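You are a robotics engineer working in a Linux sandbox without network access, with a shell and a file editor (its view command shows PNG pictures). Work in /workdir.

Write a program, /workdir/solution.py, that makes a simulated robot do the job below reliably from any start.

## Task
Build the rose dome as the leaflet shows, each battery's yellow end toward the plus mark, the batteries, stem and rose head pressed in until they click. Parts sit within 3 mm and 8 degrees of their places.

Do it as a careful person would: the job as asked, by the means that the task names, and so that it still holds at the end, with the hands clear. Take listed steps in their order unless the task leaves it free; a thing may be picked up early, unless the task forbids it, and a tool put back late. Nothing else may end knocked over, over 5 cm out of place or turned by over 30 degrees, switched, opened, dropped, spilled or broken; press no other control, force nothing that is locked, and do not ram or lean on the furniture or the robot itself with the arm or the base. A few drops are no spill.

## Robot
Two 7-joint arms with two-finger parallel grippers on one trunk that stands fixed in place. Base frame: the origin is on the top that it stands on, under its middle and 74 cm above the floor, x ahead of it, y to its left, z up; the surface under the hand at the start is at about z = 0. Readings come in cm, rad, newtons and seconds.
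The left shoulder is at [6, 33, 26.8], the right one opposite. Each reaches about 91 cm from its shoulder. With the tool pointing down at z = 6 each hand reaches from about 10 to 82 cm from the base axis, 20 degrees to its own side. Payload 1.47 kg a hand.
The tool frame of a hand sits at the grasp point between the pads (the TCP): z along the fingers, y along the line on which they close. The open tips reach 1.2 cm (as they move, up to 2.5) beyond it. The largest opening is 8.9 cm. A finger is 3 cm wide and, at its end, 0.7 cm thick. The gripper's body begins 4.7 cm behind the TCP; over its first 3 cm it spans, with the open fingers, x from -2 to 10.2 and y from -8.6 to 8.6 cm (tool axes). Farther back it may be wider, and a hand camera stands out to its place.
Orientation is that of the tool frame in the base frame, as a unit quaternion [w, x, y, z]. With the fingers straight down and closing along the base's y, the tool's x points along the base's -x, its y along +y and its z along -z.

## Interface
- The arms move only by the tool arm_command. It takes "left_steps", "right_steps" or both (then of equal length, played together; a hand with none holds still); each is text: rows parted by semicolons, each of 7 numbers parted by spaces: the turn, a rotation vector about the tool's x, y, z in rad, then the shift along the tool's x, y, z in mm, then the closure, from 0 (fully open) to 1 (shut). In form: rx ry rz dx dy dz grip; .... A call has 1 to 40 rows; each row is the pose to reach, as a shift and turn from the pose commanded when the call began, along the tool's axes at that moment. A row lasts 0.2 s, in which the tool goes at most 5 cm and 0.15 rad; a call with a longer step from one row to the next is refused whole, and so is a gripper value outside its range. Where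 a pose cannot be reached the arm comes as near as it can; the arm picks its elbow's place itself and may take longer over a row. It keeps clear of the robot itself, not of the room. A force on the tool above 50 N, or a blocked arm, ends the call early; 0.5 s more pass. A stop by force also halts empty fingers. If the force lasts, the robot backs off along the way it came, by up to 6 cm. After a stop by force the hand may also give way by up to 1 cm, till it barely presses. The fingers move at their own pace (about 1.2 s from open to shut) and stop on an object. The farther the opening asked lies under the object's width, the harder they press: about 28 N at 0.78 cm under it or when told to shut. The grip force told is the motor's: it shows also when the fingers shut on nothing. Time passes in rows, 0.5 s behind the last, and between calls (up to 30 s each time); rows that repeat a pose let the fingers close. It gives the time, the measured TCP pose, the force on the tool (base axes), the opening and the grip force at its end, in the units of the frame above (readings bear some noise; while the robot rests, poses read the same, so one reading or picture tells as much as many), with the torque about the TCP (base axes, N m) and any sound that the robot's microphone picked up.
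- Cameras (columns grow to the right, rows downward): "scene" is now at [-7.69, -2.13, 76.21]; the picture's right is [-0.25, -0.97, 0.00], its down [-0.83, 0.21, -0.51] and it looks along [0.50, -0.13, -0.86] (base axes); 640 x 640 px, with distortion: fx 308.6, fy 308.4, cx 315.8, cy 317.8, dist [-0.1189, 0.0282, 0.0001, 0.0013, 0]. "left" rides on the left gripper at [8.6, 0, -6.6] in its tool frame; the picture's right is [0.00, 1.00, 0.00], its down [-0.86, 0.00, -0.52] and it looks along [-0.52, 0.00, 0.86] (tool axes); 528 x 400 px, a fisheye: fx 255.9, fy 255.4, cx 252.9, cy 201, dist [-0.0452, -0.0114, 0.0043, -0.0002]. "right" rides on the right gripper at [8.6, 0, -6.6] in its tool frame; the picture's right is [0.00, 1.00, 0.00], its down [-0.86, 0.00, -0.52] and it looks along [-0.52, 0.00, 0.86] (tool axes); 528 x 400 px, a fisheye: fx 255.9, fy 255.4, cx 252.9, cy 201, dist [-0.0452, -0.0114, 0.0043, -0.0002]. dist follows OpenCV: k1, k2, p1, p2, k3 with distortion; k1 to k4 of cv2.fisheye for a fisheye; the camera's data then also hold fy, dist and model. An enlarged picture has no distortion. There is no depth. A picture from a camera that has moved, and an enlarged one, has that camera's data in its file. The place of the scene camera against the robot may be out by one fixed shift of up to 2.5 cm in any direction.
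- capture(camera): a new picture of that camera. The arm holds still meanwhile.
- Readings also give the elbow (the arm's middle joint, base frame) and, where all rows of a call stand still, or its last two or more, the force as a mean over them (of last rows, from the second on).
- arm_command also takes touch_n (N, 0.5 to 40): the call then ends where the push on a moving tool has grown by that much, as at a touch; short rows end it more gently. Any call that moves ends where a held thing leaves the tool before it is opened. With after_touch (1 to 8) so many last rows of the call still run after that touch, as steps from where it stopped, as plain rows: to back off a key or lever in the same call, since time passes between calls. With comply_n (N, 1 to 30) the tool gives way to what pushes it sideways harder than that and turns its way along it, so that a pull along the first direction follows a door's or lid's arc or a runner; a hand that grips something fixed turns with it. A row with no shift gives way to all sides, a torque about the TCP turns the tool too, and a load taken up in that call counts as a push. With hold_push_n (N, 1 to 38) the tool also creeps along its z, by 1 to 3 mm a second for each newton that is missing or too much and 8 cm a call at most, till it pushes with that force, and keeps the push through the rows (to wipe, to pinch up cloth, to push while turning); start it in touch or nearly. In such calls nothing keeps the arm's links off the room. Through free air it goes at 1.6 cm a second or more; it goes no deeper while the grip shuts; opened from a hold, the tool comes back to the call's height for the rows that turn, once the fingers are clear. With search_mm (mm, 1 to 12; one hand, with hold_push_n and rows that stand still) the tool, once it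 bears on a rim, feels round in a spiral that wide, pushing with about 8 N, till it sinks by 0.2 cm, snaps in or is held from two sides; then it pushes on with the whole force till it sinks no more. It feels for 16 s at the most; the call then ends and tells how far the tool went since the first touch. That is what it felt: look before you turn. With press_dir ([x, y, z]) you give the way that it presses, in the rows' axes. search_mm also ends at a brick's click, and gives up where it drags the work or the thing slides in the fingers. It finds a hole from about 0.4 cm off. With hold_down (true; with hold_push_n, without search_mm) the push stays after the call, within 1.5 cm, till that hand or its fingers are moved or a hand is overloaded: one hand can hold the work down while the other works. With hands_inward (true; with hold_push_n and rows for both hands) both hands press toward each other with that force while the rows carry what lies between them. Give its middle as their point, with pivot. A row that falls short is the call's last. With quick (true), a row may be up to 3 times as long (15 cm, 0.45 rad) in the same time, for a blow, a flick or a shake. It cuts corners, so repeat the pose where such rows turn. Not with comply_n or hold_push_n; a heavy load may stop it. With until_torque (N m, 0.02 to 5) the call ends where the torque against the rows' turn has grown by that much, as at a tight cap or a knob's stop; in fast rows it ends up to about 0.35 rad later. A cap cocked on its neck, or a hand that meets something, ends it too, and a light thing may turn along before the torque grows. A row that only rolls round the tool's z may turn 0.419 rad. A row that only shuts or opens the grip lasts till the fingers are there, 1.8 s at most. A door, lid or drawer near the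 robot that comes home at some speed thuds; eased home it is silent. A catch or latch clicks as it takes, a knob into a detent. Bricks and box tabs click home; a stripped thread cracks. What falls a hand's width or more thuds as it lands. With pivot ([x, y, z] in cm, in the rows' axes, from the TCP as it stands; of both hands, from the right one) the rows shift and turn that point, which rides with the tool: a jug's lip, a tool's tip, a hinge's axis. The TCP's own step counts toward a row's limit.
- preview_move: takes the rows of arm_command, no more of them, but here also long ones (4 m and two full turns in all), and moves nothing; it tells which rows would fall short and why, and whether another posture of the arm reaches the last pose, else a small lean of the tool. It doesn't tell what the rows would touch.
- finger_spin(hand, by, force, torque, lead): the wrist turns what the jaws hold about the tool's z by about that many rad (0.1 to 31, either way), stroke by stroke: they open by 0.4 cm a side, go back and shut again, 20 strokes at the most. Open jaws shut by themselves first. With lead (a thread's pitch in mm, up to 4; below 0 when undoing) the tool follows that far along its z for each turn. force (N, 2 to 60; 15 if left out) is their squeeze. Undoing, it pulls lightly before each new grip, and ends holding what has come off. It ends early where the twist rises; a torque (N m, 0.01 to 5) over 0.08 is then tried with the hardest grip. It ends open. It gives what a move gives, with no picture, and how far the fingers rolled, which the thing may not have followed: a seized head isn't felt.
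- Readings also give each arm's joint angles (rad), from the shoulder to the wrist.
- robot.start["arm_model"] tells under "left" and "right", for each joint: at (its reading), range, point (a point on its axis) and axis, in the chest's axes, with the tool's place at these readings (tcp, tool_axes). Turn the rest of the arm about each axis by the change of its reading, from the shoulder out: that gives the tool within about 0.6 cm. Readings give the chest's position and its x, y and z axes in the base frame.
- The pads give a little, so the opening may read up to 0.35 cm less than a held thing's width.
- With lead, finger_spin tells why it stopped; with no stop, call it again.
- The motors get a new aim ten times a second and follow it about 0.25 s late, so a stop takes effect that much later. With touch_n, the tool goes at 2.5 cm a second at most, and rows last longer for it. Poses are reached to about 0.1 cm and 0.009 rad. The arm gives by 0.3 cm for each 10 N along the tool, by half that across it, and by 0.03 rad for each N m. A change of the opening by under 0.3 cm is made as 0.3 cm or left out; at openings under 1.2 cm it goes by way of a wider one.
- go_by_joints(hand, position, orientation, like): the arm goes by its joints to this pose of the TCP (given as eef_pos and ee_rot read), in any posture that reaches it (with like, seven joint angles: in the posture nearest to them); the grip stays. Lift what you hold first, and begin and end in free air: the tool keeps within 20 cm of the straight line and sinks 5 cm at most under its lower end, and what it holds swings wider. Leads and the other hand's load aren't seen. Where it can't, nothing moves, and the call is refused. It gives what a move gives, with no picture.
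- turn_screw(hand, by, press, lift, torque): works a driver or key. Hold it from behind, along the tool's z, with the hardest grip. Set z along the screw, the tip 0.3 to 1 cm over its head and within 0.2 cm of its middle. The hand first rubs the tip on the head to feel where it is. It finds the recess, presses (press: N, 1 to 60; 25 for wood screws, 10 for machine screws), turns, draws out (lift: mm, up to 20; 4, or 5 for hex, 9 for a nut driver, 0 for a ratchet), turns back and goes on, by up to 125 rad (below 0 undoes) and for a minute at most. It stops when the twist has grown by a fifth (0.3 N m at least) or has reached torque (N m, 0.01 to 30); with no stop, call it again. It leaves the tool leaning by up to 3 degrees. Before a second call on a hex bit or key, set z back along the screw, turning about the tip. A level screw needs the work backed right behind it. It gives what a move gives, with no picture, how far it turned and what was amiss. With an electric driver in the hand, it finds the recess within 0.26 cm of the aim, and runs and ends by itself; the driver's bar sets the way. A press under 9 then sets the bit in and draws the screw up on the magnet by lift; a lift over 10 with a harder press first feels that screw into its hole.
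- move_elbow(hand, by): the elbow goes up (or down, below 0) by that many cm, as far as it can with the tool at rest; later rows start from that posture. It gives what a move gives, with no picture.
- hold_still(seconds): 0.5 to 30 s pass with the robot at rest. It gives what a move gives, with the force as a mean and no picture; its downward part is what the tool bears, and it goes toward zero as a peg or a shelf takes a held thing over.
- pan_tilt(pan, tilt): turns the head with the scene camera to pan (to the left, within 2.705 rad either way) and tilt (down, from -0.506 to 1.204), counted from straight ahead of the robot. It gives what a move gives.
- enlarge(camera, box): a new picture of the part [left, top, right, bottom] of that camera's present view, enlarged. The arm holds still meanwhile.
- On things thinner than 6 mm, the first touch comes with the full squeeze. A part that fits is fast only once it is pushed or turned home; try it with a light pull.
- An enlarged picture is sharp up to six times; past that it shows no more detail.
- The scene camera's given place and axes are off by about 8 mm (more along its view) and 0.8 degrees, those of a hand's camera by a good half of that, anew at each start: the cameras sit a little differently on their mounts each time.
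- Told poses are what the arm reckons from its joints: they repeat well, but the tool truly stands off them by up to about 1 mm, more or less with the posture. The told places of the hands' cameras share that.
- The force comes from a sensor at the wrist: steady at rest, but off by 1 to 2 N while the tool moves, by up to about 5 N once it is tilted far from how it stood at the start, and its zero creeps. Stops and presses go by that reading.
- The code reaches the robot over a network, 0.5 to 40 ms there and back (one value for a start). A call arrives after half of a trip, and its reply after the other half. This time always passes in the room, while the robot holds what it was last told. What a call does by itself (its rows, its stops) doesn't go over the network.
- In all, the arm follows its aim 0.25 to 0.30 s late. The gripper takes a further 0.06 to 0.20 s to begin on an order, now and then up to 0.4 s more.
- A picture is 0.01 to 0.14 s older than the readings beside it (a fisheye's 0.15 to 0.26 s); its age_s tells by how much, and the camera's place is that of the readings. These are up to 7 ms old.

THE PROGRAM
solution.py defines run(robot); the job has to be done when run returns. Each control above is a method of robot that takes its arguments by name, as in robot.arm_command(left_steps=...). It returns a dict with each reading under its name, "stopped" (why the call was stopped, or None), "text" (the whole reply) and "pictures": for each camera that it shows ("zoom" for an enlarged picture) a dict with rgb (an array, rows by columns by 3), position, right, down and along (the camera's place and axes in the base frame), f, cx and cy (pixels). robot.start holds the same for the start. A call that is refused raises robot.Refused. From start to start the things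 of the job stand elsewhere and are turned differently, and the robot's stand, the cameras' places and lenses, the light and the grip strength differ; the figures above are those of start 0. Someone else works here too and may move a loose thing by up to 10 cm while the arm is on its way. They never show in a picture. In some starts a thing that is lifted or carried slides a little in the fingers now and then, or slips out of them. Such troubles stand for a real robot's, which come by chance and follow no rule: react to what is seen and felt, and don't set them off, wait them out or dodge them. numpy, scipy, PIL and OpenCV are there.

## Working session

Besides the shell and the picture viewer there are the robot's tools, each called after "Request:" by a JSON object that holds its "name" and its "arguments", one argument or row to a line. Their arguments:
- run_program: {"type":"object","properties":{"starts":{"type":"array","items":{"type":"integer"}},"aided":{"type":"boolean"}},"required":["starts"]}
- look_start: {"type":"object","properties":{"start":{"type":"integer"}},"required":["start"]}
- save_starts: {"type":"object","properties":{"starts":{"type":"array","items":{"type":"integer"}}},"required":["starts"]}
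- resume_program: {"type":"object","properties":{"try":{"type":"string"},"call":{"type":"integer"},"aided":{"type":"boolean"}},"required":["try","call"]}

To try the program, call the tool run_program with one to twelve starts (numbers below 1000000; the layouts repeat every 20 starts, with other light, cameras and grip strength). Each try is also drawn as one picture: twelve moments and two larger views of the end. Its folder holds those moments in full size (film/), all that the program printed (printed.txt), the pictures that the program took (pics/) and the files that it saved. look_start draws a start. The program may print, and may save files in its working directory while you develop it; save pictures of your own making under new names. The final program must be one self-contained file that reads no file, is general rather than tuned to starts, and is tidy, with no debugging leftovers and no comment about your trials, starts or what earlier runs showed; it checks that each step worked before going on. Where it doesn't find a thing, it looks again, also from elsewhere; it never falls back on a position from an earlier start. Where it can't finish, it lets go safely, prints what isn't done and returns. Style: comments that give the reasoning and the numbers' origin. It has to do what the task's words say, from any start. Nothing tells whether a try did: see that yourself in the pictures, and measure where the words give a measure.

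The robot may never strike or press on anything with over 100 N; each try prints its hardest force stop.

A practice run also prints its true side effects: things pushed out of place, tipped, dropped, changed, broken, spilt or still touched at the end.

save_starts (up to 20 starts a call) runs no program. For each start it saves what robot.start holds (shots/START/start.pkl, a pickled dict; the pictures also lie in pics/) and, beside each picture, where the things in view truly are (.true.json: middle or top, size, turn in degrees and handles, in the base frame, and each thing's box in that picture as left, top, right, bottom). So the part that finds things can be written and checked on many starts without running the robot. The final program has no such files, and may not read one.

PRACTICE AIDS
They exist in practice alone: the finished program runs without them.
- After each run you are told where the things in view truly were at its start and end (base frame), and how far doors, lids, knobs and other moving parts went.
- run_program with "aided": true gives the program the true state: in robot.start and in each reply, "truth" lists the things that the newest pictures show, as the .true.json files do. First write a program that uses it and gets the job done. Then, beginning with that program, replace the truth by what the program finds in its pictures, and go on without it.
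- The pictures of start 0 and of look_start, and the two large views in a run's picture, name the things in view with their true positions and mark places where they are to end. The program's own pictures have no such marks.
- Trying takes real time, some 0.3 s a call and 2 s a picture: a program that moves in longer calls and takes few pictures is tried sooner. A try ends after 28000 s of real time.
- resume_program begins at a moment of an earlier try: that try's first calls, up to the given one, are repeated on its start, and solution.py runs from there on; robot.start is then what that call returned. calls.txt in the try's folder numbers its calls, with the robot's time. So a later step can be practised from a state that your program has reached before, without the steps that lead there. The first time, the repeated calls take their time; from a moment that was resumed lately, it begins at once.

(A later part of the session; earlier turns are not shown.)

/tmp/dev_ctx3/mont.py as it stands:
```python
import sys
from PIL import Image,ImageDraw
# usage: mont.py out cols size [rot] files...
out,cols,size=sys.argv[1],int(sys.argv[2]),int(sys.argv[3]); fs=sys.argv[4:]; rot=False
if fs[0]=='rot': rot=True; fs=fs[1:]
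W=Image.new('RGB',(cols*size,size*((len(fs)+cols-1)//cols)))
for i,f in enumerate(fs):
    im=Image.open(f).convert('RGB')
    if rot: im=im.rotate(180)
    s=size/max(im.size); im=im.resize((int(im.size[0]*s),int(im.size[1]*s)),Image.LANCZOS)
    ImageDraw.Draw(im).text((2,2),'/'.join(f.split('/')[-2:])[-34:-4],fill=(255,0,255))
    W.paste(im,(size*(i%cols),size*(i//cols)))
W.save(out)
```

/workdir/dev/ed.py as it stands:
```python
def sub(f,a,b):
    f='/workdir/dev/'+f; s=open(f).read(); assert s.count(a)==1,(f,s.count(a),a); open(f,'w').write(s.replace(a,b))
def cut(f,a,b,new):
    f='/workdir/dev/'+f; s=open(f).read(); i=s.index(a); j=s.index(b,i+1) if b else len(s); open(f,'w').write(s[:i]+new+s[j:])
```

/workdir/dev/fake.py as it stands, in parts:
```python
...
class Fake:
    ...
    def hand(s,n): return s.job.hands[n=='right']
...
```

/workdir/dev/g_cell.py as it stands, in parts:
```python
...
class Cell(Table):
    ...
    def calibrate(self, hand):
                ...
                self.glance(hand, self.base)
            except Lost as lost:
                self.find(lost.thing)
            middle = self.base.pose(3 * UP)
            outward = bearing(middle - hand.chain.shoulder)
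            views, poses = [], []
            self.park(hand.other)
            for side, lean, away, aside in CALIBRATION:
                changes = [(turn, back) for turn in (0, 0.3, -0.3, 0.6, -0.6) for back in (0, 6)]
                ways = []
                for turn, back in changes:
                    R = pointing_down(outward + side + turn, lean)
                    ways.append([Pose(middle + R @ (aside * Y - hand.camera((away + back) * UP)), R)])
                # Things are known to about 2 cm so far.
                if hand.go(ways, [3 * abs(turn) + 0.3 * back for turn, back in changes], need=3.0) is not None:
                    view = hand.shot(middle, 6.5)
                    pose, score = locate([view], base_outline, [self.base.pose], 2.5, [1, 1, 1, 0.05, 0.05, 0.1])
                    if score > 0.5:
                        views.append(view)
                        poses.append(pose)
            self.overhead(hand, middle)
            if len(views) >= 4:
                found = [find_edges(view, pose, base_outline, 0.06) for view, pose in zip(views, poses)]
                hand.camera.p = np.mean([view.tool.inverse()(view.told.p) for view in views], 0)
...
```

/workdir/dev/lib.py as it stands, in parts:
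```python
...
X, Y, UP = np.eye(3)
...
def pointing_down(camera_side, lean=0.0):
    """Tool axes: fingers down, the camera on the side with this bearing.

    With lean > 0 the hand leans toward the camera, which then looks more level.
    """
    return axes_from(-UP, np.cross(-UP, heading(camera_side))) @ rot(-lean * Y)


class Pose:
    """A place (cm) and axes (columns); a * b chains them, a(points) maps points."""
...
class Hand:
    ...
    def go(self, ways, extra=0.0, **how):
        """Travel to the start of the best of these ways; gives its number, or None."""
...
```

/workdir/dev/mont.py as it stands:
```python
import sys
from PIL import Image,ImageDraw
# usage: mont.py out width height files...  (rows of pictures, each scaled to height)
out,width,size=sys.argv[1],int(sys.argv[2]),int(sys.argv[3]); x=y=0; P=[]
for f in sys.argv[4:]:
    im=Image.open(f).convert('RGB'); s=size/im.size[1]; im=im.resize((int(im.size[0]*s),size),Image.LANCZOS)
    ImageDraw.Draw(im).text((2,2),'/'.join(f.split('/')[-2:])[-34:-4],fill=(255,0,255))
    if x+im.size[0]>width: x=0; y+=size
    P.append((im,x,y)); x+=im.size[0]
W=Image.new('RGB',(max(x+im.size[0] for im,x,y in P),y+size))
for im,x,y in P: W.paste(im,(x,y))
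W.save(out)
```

```bash
cd /workdir; for s in 156 162 164; do echo "#### $s"; awk '/===== leaf pair/{f=1} /===== leaf trio/{f=0} f' runs/052_start$s/log.txt | grep -v "^  \[" | grep -v "^plan\|^glance\|^backdrop" | cut -c1-170 | head -24; done
```

```text
#### 156
===== leaf pair 456.6
gauge [55.6  27.08 -0.05] moved [ 0.03  0.09 -0.05] yaw 32.4 tilt 0.0 score 0.66
closed 0.0 22.6 off [0.01 0.04 0.07] F [-0.1 -0.6  0.1]
TROUBLE leaf pair the fingers closed to 0.0 cm, and not on it
===== leaf pair 479.6
MOVED leaf pair [55.6  27.08 -0.05] [65.1  29.08  0.  ]
MAKE WAY leaf pair
lowered [ 0.01 -0.03  0.07] F [-0.2  0.2  0.6] M [0.05, -0.02, 0.01] 0.0 3
dragged [ 0.01 -0.03  0.07] [-2.78  6.89 -1.79] [ 0.1 -3.   4.2]
FIND leaf pair
  rest 0 0 0.07 tilt 3
  rest 180 0 0.08 tilt 175
  rest 71 0.0 0.08 tilt 67
  rest 25 90 0.05 tilt 25
  rest 25 -90 0.04 tilt 28
  rest 25 0 0.09 tilt 31
  rest 205 90 0.07 tilt 156
  rest 205 -90 0.06 tilt 151
  rest 205 0 0.07 tilt 159
size up leaf pair [22.24 63.38  3.91] tilt 156 score 0.07
  rest 0 0 0.16 tilt 10
  rest 180 0 0.14 tilt 174
  rest 71 0.0 0.71 tilt 71
size up leaf pair [65.33 29.93  0.61] tilt 71 score 0.71
#### 162
===== leaf pair 460.3
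gauge [42.64 49.89  0.94] moved [-0.23 -0.29 -0.06] yaw 100.5 tilt 0.0 score 0.56
closed 1.36 28.4 off [-0.    0.03  0.02] F [-0.4 -1.1  0. ]
base [21.82 -1.69 -0.02] moved [-0.35  0.02 -0.02] yaw -94.8 score 0.60 top [-0.06  0.02 -0.01] 0.55
held [-0.02  0.01 -0.  ] [ 0.09 -0.28  1.31] score 0.45 gap 1.32
lowered [-0.05  0.01  5.69] F [ 0.  -0.3  0.5] M [-0.16, 0.12, 0.06] 1.32 3
lowered [ 0.02 -0.05  5.69] F [0.  0.  0.4] M [-0.18, 0.14, 0.07] 1.32 6
STOP [21.86 -2.23 15.52] [21.74 -1.83 16.23] [ 1.14  0.12  0.11  2.1  -0.18  1.32 -0.3 ] [-0.48] stopped in row 3 (left hand): it sank and bears again, or is held from tw
SEARCH [ 0.14 -0.45  4.98]  stopped in row 3 (left hand): it sank and bears again, or is held from two sides; the commanded pose is now the measured one
lowered [ 0.16 -0.5   4.95] F [-0.1  0.  -0.1] M [-0.19, 0.13, 0.06] 1.32 4
lowered [ 0.18 -0.51  4.91] F [ 0.1  0.  -0.1] M [-0.18, 0.14, 0.07] 1.28 9
base [21.81 -1.59 -0.03] moved [ 0.05  0.08 -0.  ] yaw -94.8 score 0.68 top [0.03 0.12 0.01] 0.95
held [-0.07  0.   -0.  ] [ 0.02 -1.04 -0.06] score 0.43 gap 1.28
lowered [-0.   0.   5.7] F [ 0.  -0.3  0.7] M [-0.16, 0.13, 0.06] 1.28 3
lowered [ 0.06 -0.07  5.66] F [0.2 0.2 0.7] M [-0.17, 0.15, 0.07] 1.28 6
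STOP [21.83 -1.29 10.52] [21.88 -1.64 16.18] [ 1.13  0.16  0.1   2.2  -0.19  1.17 -0.29] [-0.65] stopped in row 3 (left hand): it sank and bears again, or is held from tw
SEARCH [0.01 0.28 0.  ]  stopped in row 3 (left hand): it sank and bears again, or is held from two sides; the commanded pose is now the measured one
lowered [0.04 0.24 0.  ] F [0.  0.8 0.8] M [-0.18, 0.14, 0.07] 1.28 4
base [21.84 -1.58 -0.03] moved [-0.01 -0.11 -0.01] yaw -94.8 score 0.68 top [0.06 0.07 0.01] 0.81
  leaves leaf pair -17 0.61 0.19
TROUBLE leaf pair the leaf pair sits turned on the stem
===== leaf pair 555.2
gauge [21.93 -1.38  6.86] moved [0.05 0.11 0.07] yaw -110.6 tilt 0.0 score 0.54
closed 1.36 27.7 off [-0.    0.04 -0.01] F [-0.4 -1.3  0.4]
#### 164
===== leaf pair 464.5
gauge [42.5   7.58 -0.04] moved [-0.23  0.05 -0.04] yaw 151.1 tilt 0.0 score 0.70
closed 1.35 27.8 off [ 0.02 -0.01 -0.05] F [-0.5  0.1  1.5]
base [ 21.68 -12.1   -0.02] moved [ 0.02 -0.03 -0.02] yaw -96.6 score 0.66 top [-0.01  0.    0.01] 0.58
held [-0.02  0.02  0.  ] [0.02 0.3  0.63] score 0.35 gap 1.35
lowered [ 0.06  0.03 -0.06] F [0.5 0.3 1.1] M [0.16, 0.03, -0.02] 1.35 3
base [ 21.68 -12.09  -0.02] moved [ 0.01  0.01 -0.  ] yaw -96.6 score 0.52 top [0.01 0.03 0.01] 0.84
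  leaves leaf pair 7 0.73 0.14
TROUBLE leaf pair the leaf pair sits turned on the stem
===== leaf pair 522.8
gauge [ 21.73 -12.05   6.77] moved [0.01 0.05 0.01] yaw 89.6 tilt 0.0 score 0.60
closed 1.35 27.9 off [-0.02 -0.02 -0.01] F [0.6 0.2 0.1]
base [ 21.75 -11.95  -0.04] moved [ 0.06  0.11 -0.02] yaw -96.6 score 0.74 top [-0.03 -0.05 -0.  ] 0.98
held [-0.   -0.03  0.  ] [0.72 0.19 4.7 ] score 0.62 gap 1.35
lowered [-0.   -0.03  0.02] F [0.  0.1 0.6] M [-0.05, -0.03, 0.03] 1.35 3
base [ 21.73 -11.94  -0.03] moved [0.01 0.05 0.01] yaw -96.6 score 0.69 top [-0.02 -0.06  0.  ] 0.95
  leaves leaf pair -0 0.83 0.83
inspect [-0.04  0.02 -0.  ] turn 0.4 score 0.74
```

```bash
cd /workdir; python3 - <<'E'
import sys; sys.path.insert(0,'dev')
from ed import *
sub('g_cell.py','''                changes = [(turn, back) for turn in (0, 0.3, -0.3, 0.6, -0.6) for back in (0, 6)]
                ways = []
                for turn, back in changes:
                    R = pointing_down(outward + side + turn, lean)
                    ways.append([Pose(middle + R @ (aside * Y - hand.camera((away + back) * UP)), R)])
                # Things are known to about 2 cm so far.
                if hand.go(ways, [3 * abs(turn) + 0.3 * back for turn, back in changes], need=3.0) is not None:
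''','''                ways, costs = [], []
                for turn, back, mirror in product((0, 0.3, -0.3, 0.6, -0.6, 1, -1), (0, 6, 12), (1, -1)):
                    R = pointing_down(outward + side + turn, lean)
                    ways.append([Pose(middle + R @ (mirror * aside * Y - hand.camera((away + back) * UP)), R)])
                    costs.append(3 * abs(turn) + 0.3 * back + 3 * (mirror < 0))
                # Things are known to about 2 cm so far.
                if hand.go(ways, costs, need=3.0) is not None:
''')
E
ls runs/052_start16[24]/s*held_*pair* runs/052_start156/s*held_*pair*; python3 dev/mont.py /tmp/m.png 1600 400 runs/052_start16[24]/s*held_*pair* runs/052_start156/s*held_*pair*; grep -n "def gauge_held" -A22 dev/e_things.py; sed -n 472,503p dev/e_things.py
```

```text
runs/052_start156/s061_held_pair.jpg
runs/052_start156/s066_held_pair.jpg
runs/052_start162/s053_held_pair.jpg
runs/052_start162/s055_held_pair.jpg
runs/052_start162/s060_held_pair.jpg
runs/052_start164/s051_held_pair.jpg
runs/052_start164/s056_held_pair.jpg
288:    def gauge_held(self, view, guess):
289-        """Its pose in the fingers. One view tells depth poorly, so that is trusted unless it has slid."""
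290-        spread = np.array([0.3, 0.15, 0.04, 0.02, 0.05, 0.1 if self.turns else FIXED])
291-        found, _ = search(view, self.held_outline, [guess], 1.3, view.tool.axis)
292-        fits = [fit([view], self.held_outline, start, spread, frame=view.tool.R) for start in (guess, found)]
293-        # Mostly it has stayed where it was; a slide has to explain clearly more edges.
294-        stayed, slid = (score * len(in_picture(view, pose, self.held_outline)[0]) for pose, score in fits)
295-        pose, score = fits[int(slid > 1.15 * stayed)]
296-        if length(pose.p - guess.p) > 0.25:
297-            spread[2], spread[4] = 0.5, 0.12
298-            pose, score = fit([view], self.held_outline, pose, spread, frame=view.tool.R)
299-        return pose, score
300-
301-
302-class Battery(Part):
303-    def __init__(self):
304-        solid = [(x, 0, CELL_R, CELL_R) for x in np.linspace(-1.8, 1.8, 5)]
305-        super().__init__("battery", battery_outline, solid, 1, 1.0, 0.75, by_hue(battery_outline(ABOVE)))
306-        # The fingers have to fit between the cradle's lugs, 3.4 cm apart and 1.1 cm above its foot.
307-        # It first bears on the clips, 0.65 cm above its place.
308-        self.fitting(grips([0, np.pi], LEANS, 0.25, 1.1, 1.4), (1.1, 1.7), 2.7, CRADLE_Z + 0.05, 1.5,
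309-                     click=True, slack=0.9, loose=2.2, rests=[(0, 0)])
310-
--
390:    def gauge_held(self, view, guess):
391-        """Squeezed, the bloom stays where it is but may turn, so the socket is looked for all round."""
392-        found, _ = search(view, socket_outline, [guess], 1.3, view.camera.axis)
393-        pose, score = fit([view], socket_outline, found, [0.3, 0.3, 0.3, 0.1, 0.1, 0.1])
394-        return Pose(pose.p, between(guess.axis, guess(self.middle) - pose.p) @ guess.R), score
395-
396-
397-class Bow(Part):
398-    """It is soft: the fingers squash it along the line on which they close, and it springs back."""
399-
400-    def __init__(self):
401-        loops = [beads(r, z, size, 2) for r, z, size in ((2.2, 0.8, 0.6), (3.7, 1.0, 1.0), (3.9, 1.9, 0.9))]
402-        tails = [beads(r, 0.4, size, 2, np.radians(-48)) for r, size in ((2.4, 0.5), (3.9, 0.8))]
403-        super().__init__("bow", bow_outline, [pole([0.6], 1.4), *loops, *tails], 2, 1.5, 0.62, by_hue(bow_outline(ABOVE)))
404-        # The pads take its ring between loops and tails; asked for 1.95 cm, they hold it with about 7 N.
405-        # The ring is oval then, yet just wide enough for the knob's edge to enter, at which it springs round.
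406-        self.fitting(grips([-0.47, np.pi - 0.47], LEANS, 0.2, 0.8, 2.4), (1.6, 3.2), 4.3, PLINTH_TOP + FLANGE,
407-                     KNOB_TOP - FLANGE, squeeze=1.95, tint=RED, rests=[(0, 0), (180, 0), (144, 0), (90, 155)])
408-        self.overturned = from_below([np.pi / 2, -np.pi / 2], 0.45, 2.4), self.widths, 3.8
409-
410-    def gauge_built(self, views, due):
411-        """The knob tells where it has to be; only its turn is open."""
412-        def outline(eye):
--
417:    def gauge_held(self, view, guess):
418-        across = guess.R.T @ view.tool.R[:, 1]
419-        squash = np.eye(3) - (1 - view.gap / (2 * BOW_R)) * np.outer(across, across)
420-        self.held_outline = moved(Pose(R=squash), bow_outline)
421-        return super().gauge_held(view, guess)
422-
423-
424-class Leaves(Part):
425-    """So many leaves round a hub that slides down the stem; on_side: its tilt on the hub's foot and two leaves."""
426-
427-    green = True
428-
429-    def __init__(self, name, edges, count, height, leaf, sure, pitch, on_side, blot=()):
430-        outline = partial(leaves_outline, edges, height)
431-        solid = [pole([0.6, height - 0.6], 0.65)] + [beads(r, z, size, count) for r, z, size in leaf]
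432-        super().__init__(name, outline, solid, count, 0.7, sure, np.vstack([outline(ABOVE)[:-48], *blot]), pitch)
433-        gaps = (np.arange(count) + 0.5) * TURN / count   # between its leaves
434-        self.edges = edges
435-        self.rests = [(0, 0), (180, 0), (on_side, np.degrees(gaps[0]) - 90)]
436-        self.overturned = from_below(gaps + np.pi, 0.75, 1.3), (1.0, 1.7), 2.7
437-
438-    def twisted(self, views):
439-        """Its pose if it is clearly seen turned on the stem by over 6 degrees; the task allows 8.

    pair = Leaves("leaf pair", PAIR, 2, 1.8, [(1.5, 1.1, 0.8), (2.5, 1.3, 1.2), (3.8, 1.5, 0.8)], 0.7, 0.25, 71)
    # Pinched by its leaves' edges it would roll; leaning, the fingers reach its hub with one corner.
    pair.fitting(grips([0, np.pi], [0.42, -0.42], 0.9, 1.3, 1.3) + grips([0, np.pi], [0.6, -0.6], 0.7, 1.1, 1.3),
                 (1.1, 1.7), 2.7, 6.8, 5.7)
    # On its side it is too squat to be tipped up: it would only slide. The fingers' edge has to pass the leaves,
    # which begin 0.9 cm from its foot and stand out 1.15 cm above its axis.
    pair.sideways = [grip for lean in (1.15, 1.24, 1.3) for grip in from_beside(
        [np.pi / 2, -np.pi / 2], (-lean, lean), 0.9 - 1.5 / np.tan(lean), 0.35, 1.3)], (1.0, 1.7), 2.3

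    trio = Leaves("leaf trio", TRIO, 3, 1.8, [(1.4, 1.2, 0.6), (2.3, 1.2, 0.8)], 0.72, 0.25, 51)
    trio.fitting(along_leaves(3, LEANS, 0.3, 1.3, 4.8, 0.78), (3.4, 5.3), 6.2, 8.6, 3.9)

    # From far up its small leaves blur, so it is also scanned as a green blot.
    star = Leaves("sepal star", STAR, 5, 1.2, [(1.4, 1.0, 0.45)], 0.5, 0.2, 49,
                  [widened(by_hue(rim(1.1, 1.55, GREEN, n=20)), 3.5)])
    star.fitting(along_leaves(5, LEANS, 0.2, 1.05, 3.45, 0.17), (2.7, 3.9), 4.8, 10.4, 2.1)

    # The thin gold band is scanned as two steps, each with its inner sample on the band.
    band = [rim(0.2, DOME_R - 0.1 + 0.27 * way, way * (YELLOW + DARK), n=24) for way in (1, -1)]
    dome = Part("dome", knob_outline, [beads(5.1, 1.0, 1.0, 16), pole([6.1, 9, 11.6], 6.1), pole([18, 19.7], 1.2)], 0, 5.8,
                0.36, np.vstack(band + [rim(FLANGE, 1.66, YELLOW, n=32), rim(20.5, KNOB_R, YELLOW, n=16)]))
    dome.fitting(grips(ROUND, LEANS[:5], 18.5, 19.7, 2.1), (1.7, 2.5), 4.0, PLINTH_TOP, 3.6, heavy=True, clear=True,
                 pushes=(3, 3, 3), slack=0.7, play=0.9, held_outline=band_outline)
    return [Battery(), Battery(), cover, ring, stem, pair, trio, star, Rose(), dome, Bow()]


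def make_boards():
    """The peg board, with the stem's socket at (-8.5, 4), and the small battery rest."""
    pegs = [(0, 4, 1.7, 0.3), (8.5, 4, 1.7, 0.3), (-5.5, -4.5, 1.7, 0.3), (5.5, -4.5, 1.7, 0.3), (-8.5, 4, 1.9, 0.9)]
    return [Board("peg board", (12, 8, 1.0), pegs, 2, 0.55, 0.5), Board("rest", (4, 4, 0.8), [pole([0], 0)], 4, 0.58, 0.33)]
```

View /tmp/m.png

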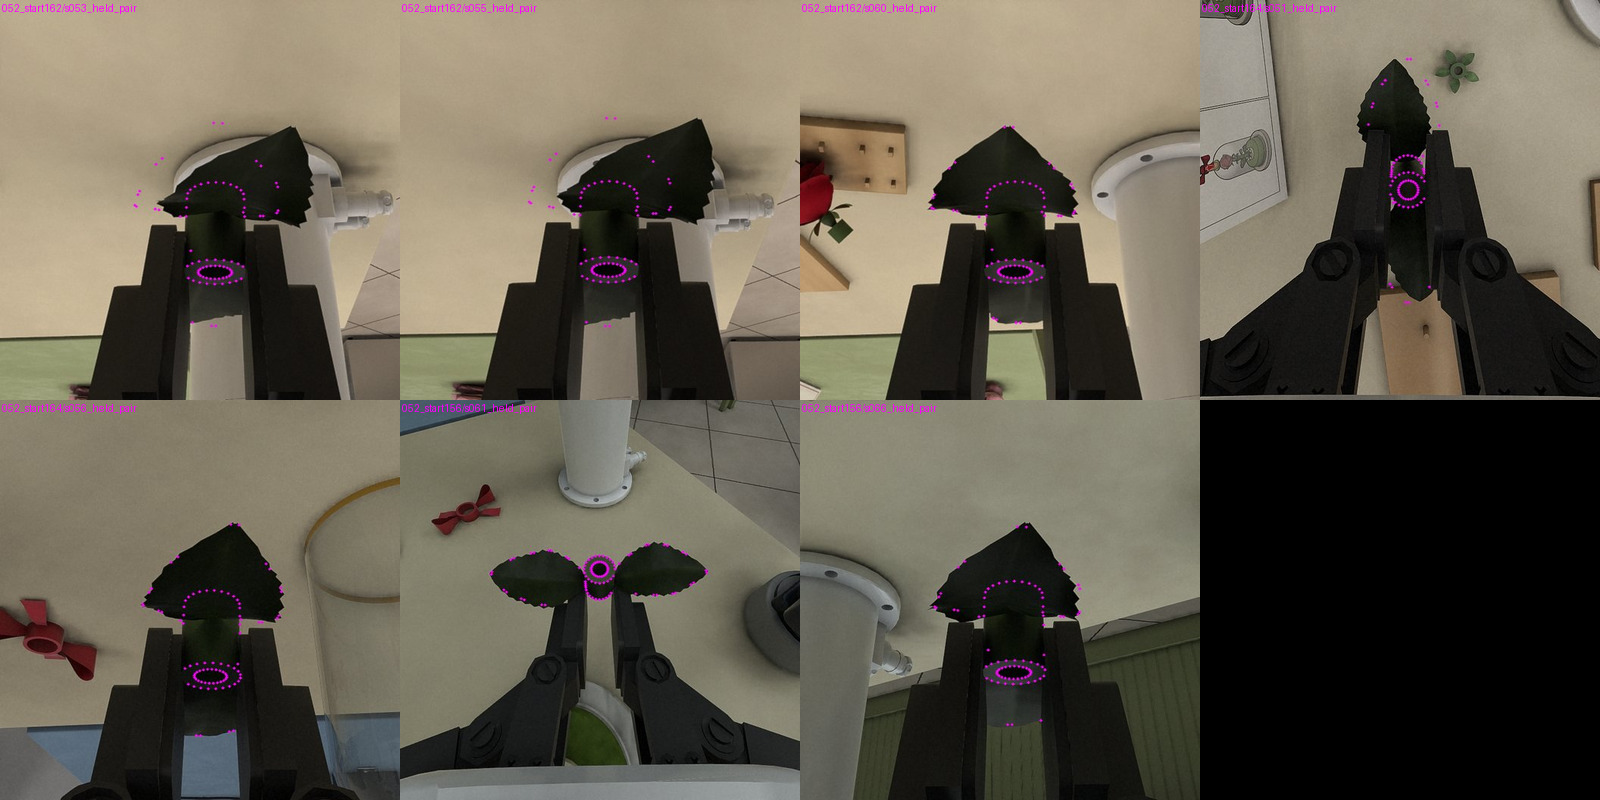

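```bash
cd /workdir; grep -n "for turn, back, mirror" dev/g_cell.py; sed -n 1,300p dev/e_things.py
```

```text
207:                for turn, back, mirror in product((0, 0.3, -0.3, 0.6, -0.6, 1, -1), (0, 6, 12), (1, -1)):
# ---------------------------------------------------------------- the things on the table

ABOVE = 100 * UP
SEEN = 0.3      # the share of an outline that has to be found for a thing to count as there
FIXED = 0.002   # as a spread: this turn is not to be fitted


def by_hue(rows):
    """The same rows, deaf to brightness: shadows and black things then count for nothing."""
    cues = rows[:, 9:]
    tinted = np.ptp(cues, axis=1, keepdims=True) > 0
    return np.hstack([rows[:, :9], np.where(tinted, 1.5 * (cues - cues.mean(1, keepdims=True)), cues)])


def colourless(rows):
    """The same rows, for which any change of colour counts."""
    return rows * ([1] * 9 + [0] * 3)


def widened(rows, by):
    """The same rows, scanned with a longer step from inside to outside."""
    return rows * ([1] * 6 + [by] * 3 + [1] * 3)


def beads(radius, z, size, count, turn=0.0):
    """So many spheres of this size on a level circle."""
    middles = radius * heading(turn + np.arange(count) * TURN / count) + z * UP
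    return np.column_stack([middles, np.full(count, size)])


def pole(heights, size):
    return np.array([(0, 0, z, size) for z in heights], float)


class Thing:
    """Something that is found from above and that the arms keep clear of."""

    middle = np.zeros(3)   # the point by which it is found, in its own frame
    raised = 0.0           # how high its foot is expected
    rests = ()             # the ways in which it may lie after a fall: (tilt, bearing of the tilt's axis) in degrees
    askew = False          # it lies so that the scan does not know it

    def __init__(self, name, outline, solid, turns, core, sure, plan=None, pitch=0.25):
        self.name, self.outline = name, outline
        self.solid = np.vstack(solid)   # spheres that fill it
        self.top = (self.solid[:, 2] + self.solid[:, 3]).max()
        self.turns = turns              # how often it looks the same in a full turn; 0: round
        self.core = core                # radius of the patch of table that it has to itself
        self.sure = sure                # scan score from which it counts as seen
        self.plan = outline(ABOVE) if plan is None else plan   # what the scan looks for
        self.pitch = pitch              # the scan's cell
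        self.pose = None                # unknown till it is seen, and while it is held
        self.seat = None                # its pose in the base's frame, once it is built in
        self.last_place = 30 * X        # where to begin looking for it
        self.misses = []                # places where a close look did not find it

    @property
    def place(self):
        return self.pose(self.middle)

    def yaws(self):
        """Steps that move its outer edge by under three scan cells."""
        if not self.turns:
            return np.zeros(1)
        span = TURN / self.turns
        return np.linspace(0, span, int(span * length(self.plan[:, :2]).max() / (2.6 * self.pitch)) + 2)[:-1]

    def from_scan(self, pose, view):
        """Its pose, given where the scan found its plan; of like turns the one it had before."""
        if self.pose is None or self.turns == 1:
            return pose
        turn = wrap(pose.yaw - self.pose.yaw, TURN / self.turns) if self.turns else 0.0
        return upright(pose.p, self.pose.yaw + turn)

    def gauge(self, views, guess):
        """Its exact pose from close views, with the share of its outline that was seen there."""
        turns = np.linspace(-0.35, 0.35, 9) if self.turns else [0.0]
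        return locate(views, self.outline, [guess * Pose(R=rot(turn * UP)) for turn in turns], 1.6,
                      [0.3, 0.3, 0.5, FIXED, FIXED, 0.1 if self.turns else FIXED])

    def spheres(self, pose):
        return placed(pose.p[None], pose.R[None], self.solid)[0]

    def lowest(self, pose):
        """The height of its underside."""
        return pose.p[2] if pose.tilt < 0.1 else (self.spheres(pose)[:, 2:] @ [1, -1]).min()

    def extent(self, pose):
        """Points all over what is measured of it, by which a picture is framed."""
        return pose(all_round(self.outline))

    def obstacles(self):
        return [balls(self.spheres(self.pose))]


class Board(Thing):
    """A wooden plate; parts may lie on it."""

    def __init__(self, name, half, pegs, turns, sure, pitch):
        super().__init__(name, slab_outline(*half), pegs, turns, 0, sure, pitch=pitch)
        self.half = np.array(half)

    def from_scan(self, pose, view):
        """Fingers pass close by its edges and pegs, so the scan's coarse steps are not good enough."""
        pose = super().from_scan(pose, view)
        exact, score = fit([view], self.outline, pose, [0.4, 0.4, FIXED, FIXED, FIXED, 0.04], 0.8)
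        return exact if score > 0.3 else pose

    def obstacles(self):
        return super().obstacles() + [block(self.pose, self.half)]


class Base(Thing):
    def __init__(self):
        cradles = [(x, y, 2.8, 1.0) for x in (-1.9, 0, 1.9) for y in (CRADLE_Y, -CRADLE_Y)]
        super().__init__("base", base_outline, [cradles, pole([3.0, 3.9, 4.8, 5.7], 0.72)], 1, 7.0, 0.72,
                         base_outline(ABOVE)[::2], 0.33)
        # What the scan sees of it when the cover hides its marks, and when the dome is on as well.
        covered = np.vstack([rim(PLINTH_TOP, PLINTH_R, PAPER, n=48), by_hue(rim(DECK + 1.5, 5.2, GREEN))])
        knob = np.vstack([rim(PLINTH_TOP + FLANGE, 1.7, YELLOW, n=16), rim(PLINTH_TOP + KNOB_TOP, 1.0, YELLOW, n=8)])
        self.covered, self.domed = (Thing("base", None, self.solid, 0, 7.0, sure, plan, 0.33)
                                    for sure, plan in ((0.6, covered), (0.3, np.vstack([covered, knob]))))

    def from_scan(self, pose, view):
        """The parts are lined up with its marks, so the scan's steps of 10 degrees are not good enough."""
        exact, score = fit([view], base_outline, pose, [0.4, 0.4, FIXED, FIXED, FIXED, 0.15], 0.6)
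        return exact if score > 0.3 else pose

    def obstacles(self):
        return super().obstacles() + [cylinder(self.pose.p, PLINTH_R, PLINTH_TOP), cylinder(self.pose.p, 5.3, DECK)]


class Leaflet(Thing):
    def __init__(self):
        super().__init__("leaflet", leaflet_outline, [pole([0], 0)], 1, 0, 0.45,
                         widened(leaflet_outline(ABOVE), 1.5), 0.5)

    def yaws(self):
        return np.radians(np.arange(-30, 31, 2.0))   # it stands facing the robot

    def obstacles(self):
        back, face = self.pose.inverse(), unit([-LEAFLET_TOP, 0, LEAFLET_BACK])

        def distance(points):
            p = back(points)
            return np.maximum.reduce([p @ face, np.abs(p[..., 1]) - 21, p[..., 2] - LEAFLET_TOP, p[..., 0] - 19.3])
        return [distance]


# ---------------------------------------------------------------- the parts and their grips

ROUND = np.arange(16) * TURN / 16
LEANS = (0.0, 0.22, -0.22, 0.42, -0.42, 0.6, -0.6)
STANDING = 0.6   # up to this tilt a part stands on its foot


def grips(sides, leans, low, contact, width, across=0.0, ahead=0.0):
    """Grips from above, as (tool pose in the part's frame, cost), the camera toward each of sides.

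    The fingers' lowest corner is at height low, and at height contact the pads' middle is on
    the part's axis, but for across (along the tool's y) and ahead (the axis toward the camera).
    """
    made = []
    for lean in leans:
        slope, rise = np.tan(abs(lean)) + 1e-9, contact - low
        covered = min(rise / slope, 2 * FINGER_HALF / np.cos(lean) - rise * slope)
        way = 1 if lean >= 0 else -1
        for side in sides:
            R = pointing_down(side, lean)
            corner = low * UP + (way * (covered - rise * slope) / 2 - ahead) * heading(side)
            made.append((Pose(corner + R @ [-way * FINGER_HALF, across, -tip_reach(width)], R),
                         3 * abs(lean) + 8 * lean ** 2))
    return made


def along_leaves(count, leans, low, contact, width, across):
    """One pad on a leaf's tip, the other against the two leaves opposite."""
    leaves = np.arange(count) * TURN / count
    return [grip for way in (1, -1)
            for grip in grips(leaves + way * np.pi / 2, leans, low, contact, width, way * across)]


def from_below(ups, depth, width):
    """Grips that reach so far up from a part's foot and lean toward one of the sides that may then be turned up."""
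    over = Pose(R=rot(np.pi * X))
    # Over the table the hand can lean by 0.65 rad toward its camera, and by 1.1 rad away from it.
    return [(over * grip, 25 * (2.2 - abs(lean) - (1.1 if lean > 0 else 0.65)))
            for lean in (1.1, 0.8, 0.65, 0.55, 0.4, -0.85, -1.0, -1.1, -1.4)
            for grip, _ in grips(np.pi * (lean < 0) - np.array(ups), [lean], -depth, -depth / 2, width)]


def from_beside(sides, leans, height, past, width):
    """Grips of a part that lies on one of its sides: they lean so far from its axis, toward the side that is up.

    The fingertips' corner that is farther from the part's foot is at this height of it, so far past its axis.
    """
    made = []
    for lean in leans:
        for side in sides:
            R = pointing_down(side + np.pi * (lean < 0), lean)
            corner = height * UP - past * heading(side)
            made.append((Pose(corner + R @ [np.sign(lean) * FINGER_HALF, 0, -tip_reach(width)], R), 6 * abs(abs(lean) - 1.3)))
    return made


def lying(foot, axis):
    """The pose of a round part with this foot and axis, its x upward."""
    return Pose(foot, axes_from(axis, np.cross(axis, UP) + 1e-6 * Y))


class Part(Thing):
    """A thing that is built in: how it is gripped and where it goes."""

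    click = False    # it has to be pressed home
    heavy = False    # it has to hang straight
    clear = False    # the camera sees through it
    green = False    # it is hard to tell from the green build behind it
    squeeze = 0.0    # the opening that is asked for to hold it
    pushes = 3, 6, 4, 9  # the forces with which it is helped onto its guide and along it
    slack = 0.4      # it is down when it bears within so much of its height
    play = 0.6       # seen farther from the axis, it is not on its guide
    seen = SEEN      # the share of its outline from which it counts as being the right way up
    tint = GREEN     # how it stands out from the table
    overturned = None   # the hold by which it is turned over when it lies upside down
    sideways = None     # the hold by which it is built in straight from lying on its side

    def fitting(self, grips, widths, wide, height, lead, **traits):
        self.usual = grips, widths, wide
        self.hold_by(self.usual)
        self.loose = wide          # the opening with which the fingers leave it in the build
        self.height = height       # of its foot in the finished dome
        self.lead = lead           # how far above that it meets what guides it
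        self.held_outline = self.outline
        self.fast = False          # whether it has clicked
        vars(self).update(traits)
        return self

    def hold_by(self, hold):
        """A hold is a list of grips, the least and greatest opening while they hold, and the opening with which they come."""
        self.hold = self.grips, self.widths, self.wide = hold
        self.tries = np.zeros(len(self.grips))   # how often each grip has come to nothing

    def lies(self, post):
        """Choose the hold for the way it has come to lie; post: where the base is, if it lies on that."""
        self.hold_by(self.pose.tilt > 1.9 and self.overturned or self.pose.tilt > STANDING and self.sideways or self.usual)
        if self.hold is self.sideways and not self.turns:
            self.pose = lying(self.pose.p, self.pose.axis)

    @property
    def askew(self):
        return self.pose.tilt > 0.25

    def gauge_resting(self, views, place):
        """Its pose near place, whichever way up it lies; it may also lean on something by some 25 degrees."""
        def attempt(tilt, bearing):
            rest = Pose(R=rot(np.radians(tilt) * heading(np.radians(bearing))))
            rest = rest.shifted(-at_height(rest(self.solid[:, :3].mean(0)), self.lowest(rest)))
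            yaws = np.arange(0, TURN if tilt % 180 else TURN / (self.turns or 50), 0.13)
            guess = max((upright(place, yaw) * rest for yaw in yaws),
                        key=lambda guess: sum(search(view, self.outline, [guess], 4.5)[1] for view in views[::2]))
            pose, _ = locate(views, self.outline, [guess], 4.5, [0.3, 0.3, 0.5, 0.15, 0.15, 0.15])
            pose, score = fit(views, self.outline, pose, [0.3, 0.3, 0.3, 0.15, 0.15, 0.15])
            log("  rest", tilt, bearing, "%.2f" % score, "tilt %.0f" % np.degrees(pose.tilt))   #D
            # Upside down, much of the outline is the same; what counts is how many edges are explained.
            return (score - 0.3) * sum(len(in_picture(view, pose, self.outline)[0]) for view in views), pose, score

        found = [attempt(*rest) for rest in self.rests]
        if max(score for *_, score in found) < 0.45:
            found += [attempt(tilt + 25, bearing) for tilt, _ in self.rests[:2] for bearing in (90, -90, 0)]
        return max(found, key=lambda one: one[0])[1:]

    def seats(self):
        """Its poses in the finished dome, in the base's frame; the leaflet lines all up with x."""
        count = self.turns or len(ROUND)
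        return [upright(self.height * UP, k * TURN / count) for k in range(count)]

    def gauge_built(self, views, due):
        """Its pose in the build. Green on green, any edge counts; clutter alone then scores under 0.3."""
        if self.clear:
            return locate(views, dome_foot_outline, [due], 0.9, [0.3, 0.3, FIXED, FIXED, FIXED, FIXED])
        if self.green:
            pose, score = fit(views, lambda eye: colourless(self.outline(eye)), due,
                              [0.15, 0.15, 0.2, FIXED, FIXED, 0.08 if self.turns else FIXED])
            if score > 0.42:
                return pose, score
        return self.gauge(views, due)

    def gauge_held(self, view, guess):
        """Its pose in the fingers. One view tells depth poorly, so that is trusted unless it has slid."""
        spread = np.array([0.3, 0.15, 0.04, 0.02, 0.05, 0.1 if self.turns else FIXED])
        found, _ = search(view, self.held_outline, [guess], 1.3, view.tool.axis)
        fits = [fit([view], self.held_outline, start, spread, frame=view.tool.R) for start in (guess, found)]
        # Mostly it has stayed where it was; a slide has to explain clearly more edges.
        stayed, slid = (score * len(in_picture(view, pose, self.held_outline)[0]) for pose, score in fits)
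        pose, score = fits[int(slid > 1.15 * stayed)]
        if length(pose.p - guess.p) > 0.25:
            spread[2], spread[4] = 0.5, 0.12
            pose, score = fit([view], self.held_outline, pose, spread, frame=view.tool.R)
        return pose, score
```

```bash
cd /workdir; grep -n "^def fit" -A42 dev/c_cam.py; grep -n "^def in_picture" -A14 dev/c_cam.py; grep -n "^def find_edges" -A28 dev/c_cam.py; grep -n "^def show" -A24 dev/y_dev.py
```

```text
189:def fit(views, outline, guess, spread, reach=0.3, frame=np.eye(3)):
190-    """Move the pose guess till the outline lies on the edges in all views.
191-
192-    spread: how far the guess may be off along (cm) and about (rad) the axes of frame.
193-    Gives the pose and the share of the outline that has an edge on it.
194-    """
195-    def posed(x):
196-        return Pose(guess.p + frame @ x[:3], rot(frame @ x[3:]) @ guess.R)
197-
198-    def misses(x):
199-        return np.concatenate([beside(view, posed(x), edges) for view, edges in zip(views, found)])
200-
201-    x, finest = np.zeros(6), 1.0 / min(view.scale(guess.p) for view in views)
202-    for share in (1, 0.7, 0.45, 0.3, 0.2, 0.2):
203-        found = [find_edges(view, posed(x), outline, reach * share) for view in views]
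204-        weights = np.concatenate([f[3] for f in found])
205-        if weights.sum() < 6:
206-            return guess, 0.0
207-        x = solve_edges(misses, weights, np.array(spread, float), max(reach * share / 3, finest), x)
208-    return posed(x), float(np.mean(weights * (np.abs(misses(x)) < max(0.035, 1.5 * finest))))
209-
210-
211-def search(view, outline, guesses, reach, level=UP):
212-    """Slide each guess across the picture by up to reach cm; gives the best pose and its score.
213-
214-    The shift is made in the plane at right angles to level.
215-    """
216-    scale = view.scale(guesses[0].p)
217-    shrink = max(1.0, reach * scale / 40, scale / 30)
218-    image = cv2.GaussianBlur(view.shades, (0, 0), 0.6 * shrink)
219-    n = int(reach * scale / shrink) + 1
220-    shifts = np.mgrid[-n:n + 1, -n:n + 1].reshape(2, -1).T * shrink
221-    shifts = shifts[length(shifts) <= reach * scale + shrink]
222-    best = guesses[0], 0.0
223-    for guess in guesses:
224-        rows, pixels, normals = in_picture(view, guess, outline)
225-        if len(rows) < 8:
226-            continue
227-        grid, side = pixels[:, None] + shifts, 1.5 * shrink * normals[:, None]
228-        strength = contrast(sample(image, grid - side) - sample(image, grid + side), rows[:, None, 9:])
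229-        score = np.tanh(strength / 0.25).mean(0)
230-        if score.max() > best[1]:
231-            anchor = guess(rows[:, :3].mean(0))
128:def in_picture(view, pose, outline):
129-    """The outline's visible rows, with their pixels and outward normals in the picture."""
130-    rows = outline(pose.inverse()(view.camera.p))
131-    rows = rows[view.shows(pose(rows[:, :3]))]
132-    pixels = view.pixels(pose(rows[:, :3]))
133-    along, out = (view.pixels(pose(rows[:, :3] + 0.01 * rows[:, k:k + 3])) - pixels for k in (3, 6))
134-    normals = unit(along)[:, ::-1] * [1, -1]
135-    return rows, pixels, normals * np.sign((normals * out).sum(1, keepdims=True))
136-
137-
138-def contrast(steps, cues):
139-    """How well colour steps (inside minus outside; last axis) agree with their cues."""
140-    return np.where(cues.any(-1), (steps * cues).sum(-1), length(steps) * 0.58)
141-
142-
143:def find_edges(view, pose, outline, reach):
144-    """For each outline point the best edge within reach cm, across the outline.
145-
146-    Gives the points, the edges' pixels, their normals and their weights (0: no edge).
147-    """
148-    rows, pixels, normals = in_picture(view, pose, outline)
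149-    if not len(rows):
150-        return rows[:, :3], pixels, normals, np.zeros(0)
151-    span = max(reach * view.scale(pose.p), 3.5)
152-    pitch = max(0.5, span / 30)
153-    across = np.arange(-span - 3 * pitch, span + 3 * pitch, pitch)
154-    grid = pixels[:, None] + across[:, None] * normals[:, None]
155-    sideways = normals[:, None, ::-1] * [1, -1]
156-    profile = sum(sample(view.shades, grid + s * sideways) for s in (-1.5, 0, 1.5)) / 3
157-    blur = max(1.0, pitch)
158-    # Scaled so that a sharp edge gives about the size of its step.
159-    steps = -ndimage.gaussian_filter1d(profile, blur / pitch, axis=1, order=1) * (3 + 2 * blur) / pitch
160-    strength = contrast(steps, rows[:, None, 9:])
161-    peaks = (strength[:, 1:-1] >= strength[:, :-2]) & (strength[:, 1:-1] > strength[:, 2:])
162-    merit = np.sqrt(np.maximum(strength[:, 1:-1], 0)) * peaks * np.exp(-(across[1:-1] / span) ** 2)
163-    best, each = merit.argmax(1) + 1, np.arange(len(rows))
164-    left, top, right = (strength[each, best + k] for k in (-1, 0, 1))
165-    offset = across[best] + pitch * np.clip((left - right) / (2 * (left - 2 * top + right) - 1e-9), -1, 1)
166-    weights = np.clip((top - 0.05) / 0.12, 0, 1) * (merit.max(1) > 0)
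167-    return rows[:, :3], pixels + offset[:, None] * normals, normals, weights
168-
169-
170-def beside(view, pose, edges, camera=None):
171-    """How far (cm) an outline's points lie beside the edges that were found for them."""
22:def show(name,views,marks):
23-    _log[1]+=1; name='%03d_%s'%(_log[1],name.split()[-1] if ' ' not in name else name.split('_')[0]+'_'+name.split()[-1])
24-    views=views if isinstance(views,list) else [views]; ims=[]
25-    for k,v in enumerate(views):
26-        keep(f'v{name}{k}',v); im=v.rgb.copy()
27-        for j,(p,o) in enumerate(marks): draw(v,p,o,im=im,col=((255,0,255),(0,255,255))[j%2])
28-        ims.append(cv2.resize(im,(528,528)))
29-    Image.fromarray(np.hstack(ims)).save(f's{name}.jpg',quality=85); pickle.dump([(p.p,p.R) for p,_ in marks],open(f'm{name}.pkl','wb')); log('  [%s cpu %.0f]'%(name,time.process_time()-_log[2]))
30-def log_things(c):
31-    log('things',[(t.name.split()[-1],t.pose and t.place.round(1).tolist()) for t in c.things])
32-def _pp(p): return p and (p.p,p.R)
33-def checkpoint(j,part):
34-    k=j.parts.index(part)
35-    pickle.dump(dict(clock=j.last['clock'],yaw=j.base_yaw,things=[(_pp(t.pose),_pp(t.seat),t.last_place) for t in j.things],
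36-        hands=[(_pp(h.mount),_pp(h.camera),_pp(h.aim),h.closure) for h in j.hands]),open(f'cp{k}.pkl','wb'))
37-def resumed(j):
38-    import glob,os
39-    if j.last['clock']<1: return False
40-    d=pickle.load(open('/workdir/resume.pkl','rb')); P=lambda x:x and Pose(*x)
41-    for t,(a,b,c) in zip(j.things,d['things']): t.pose,t.seat,t.last_place=P(a),P(b),c
42-    for h,(a,b,c,e) in zip(j.hands,d['hands']): h.mount,h.camera,h.aim,h.closure=P(a),P(b),P(c),e
43-    j.base_yaw=d['yaw']; j.blind=False; j.calibrated=True; return True
44-
45-import os
46-def start_no():
```

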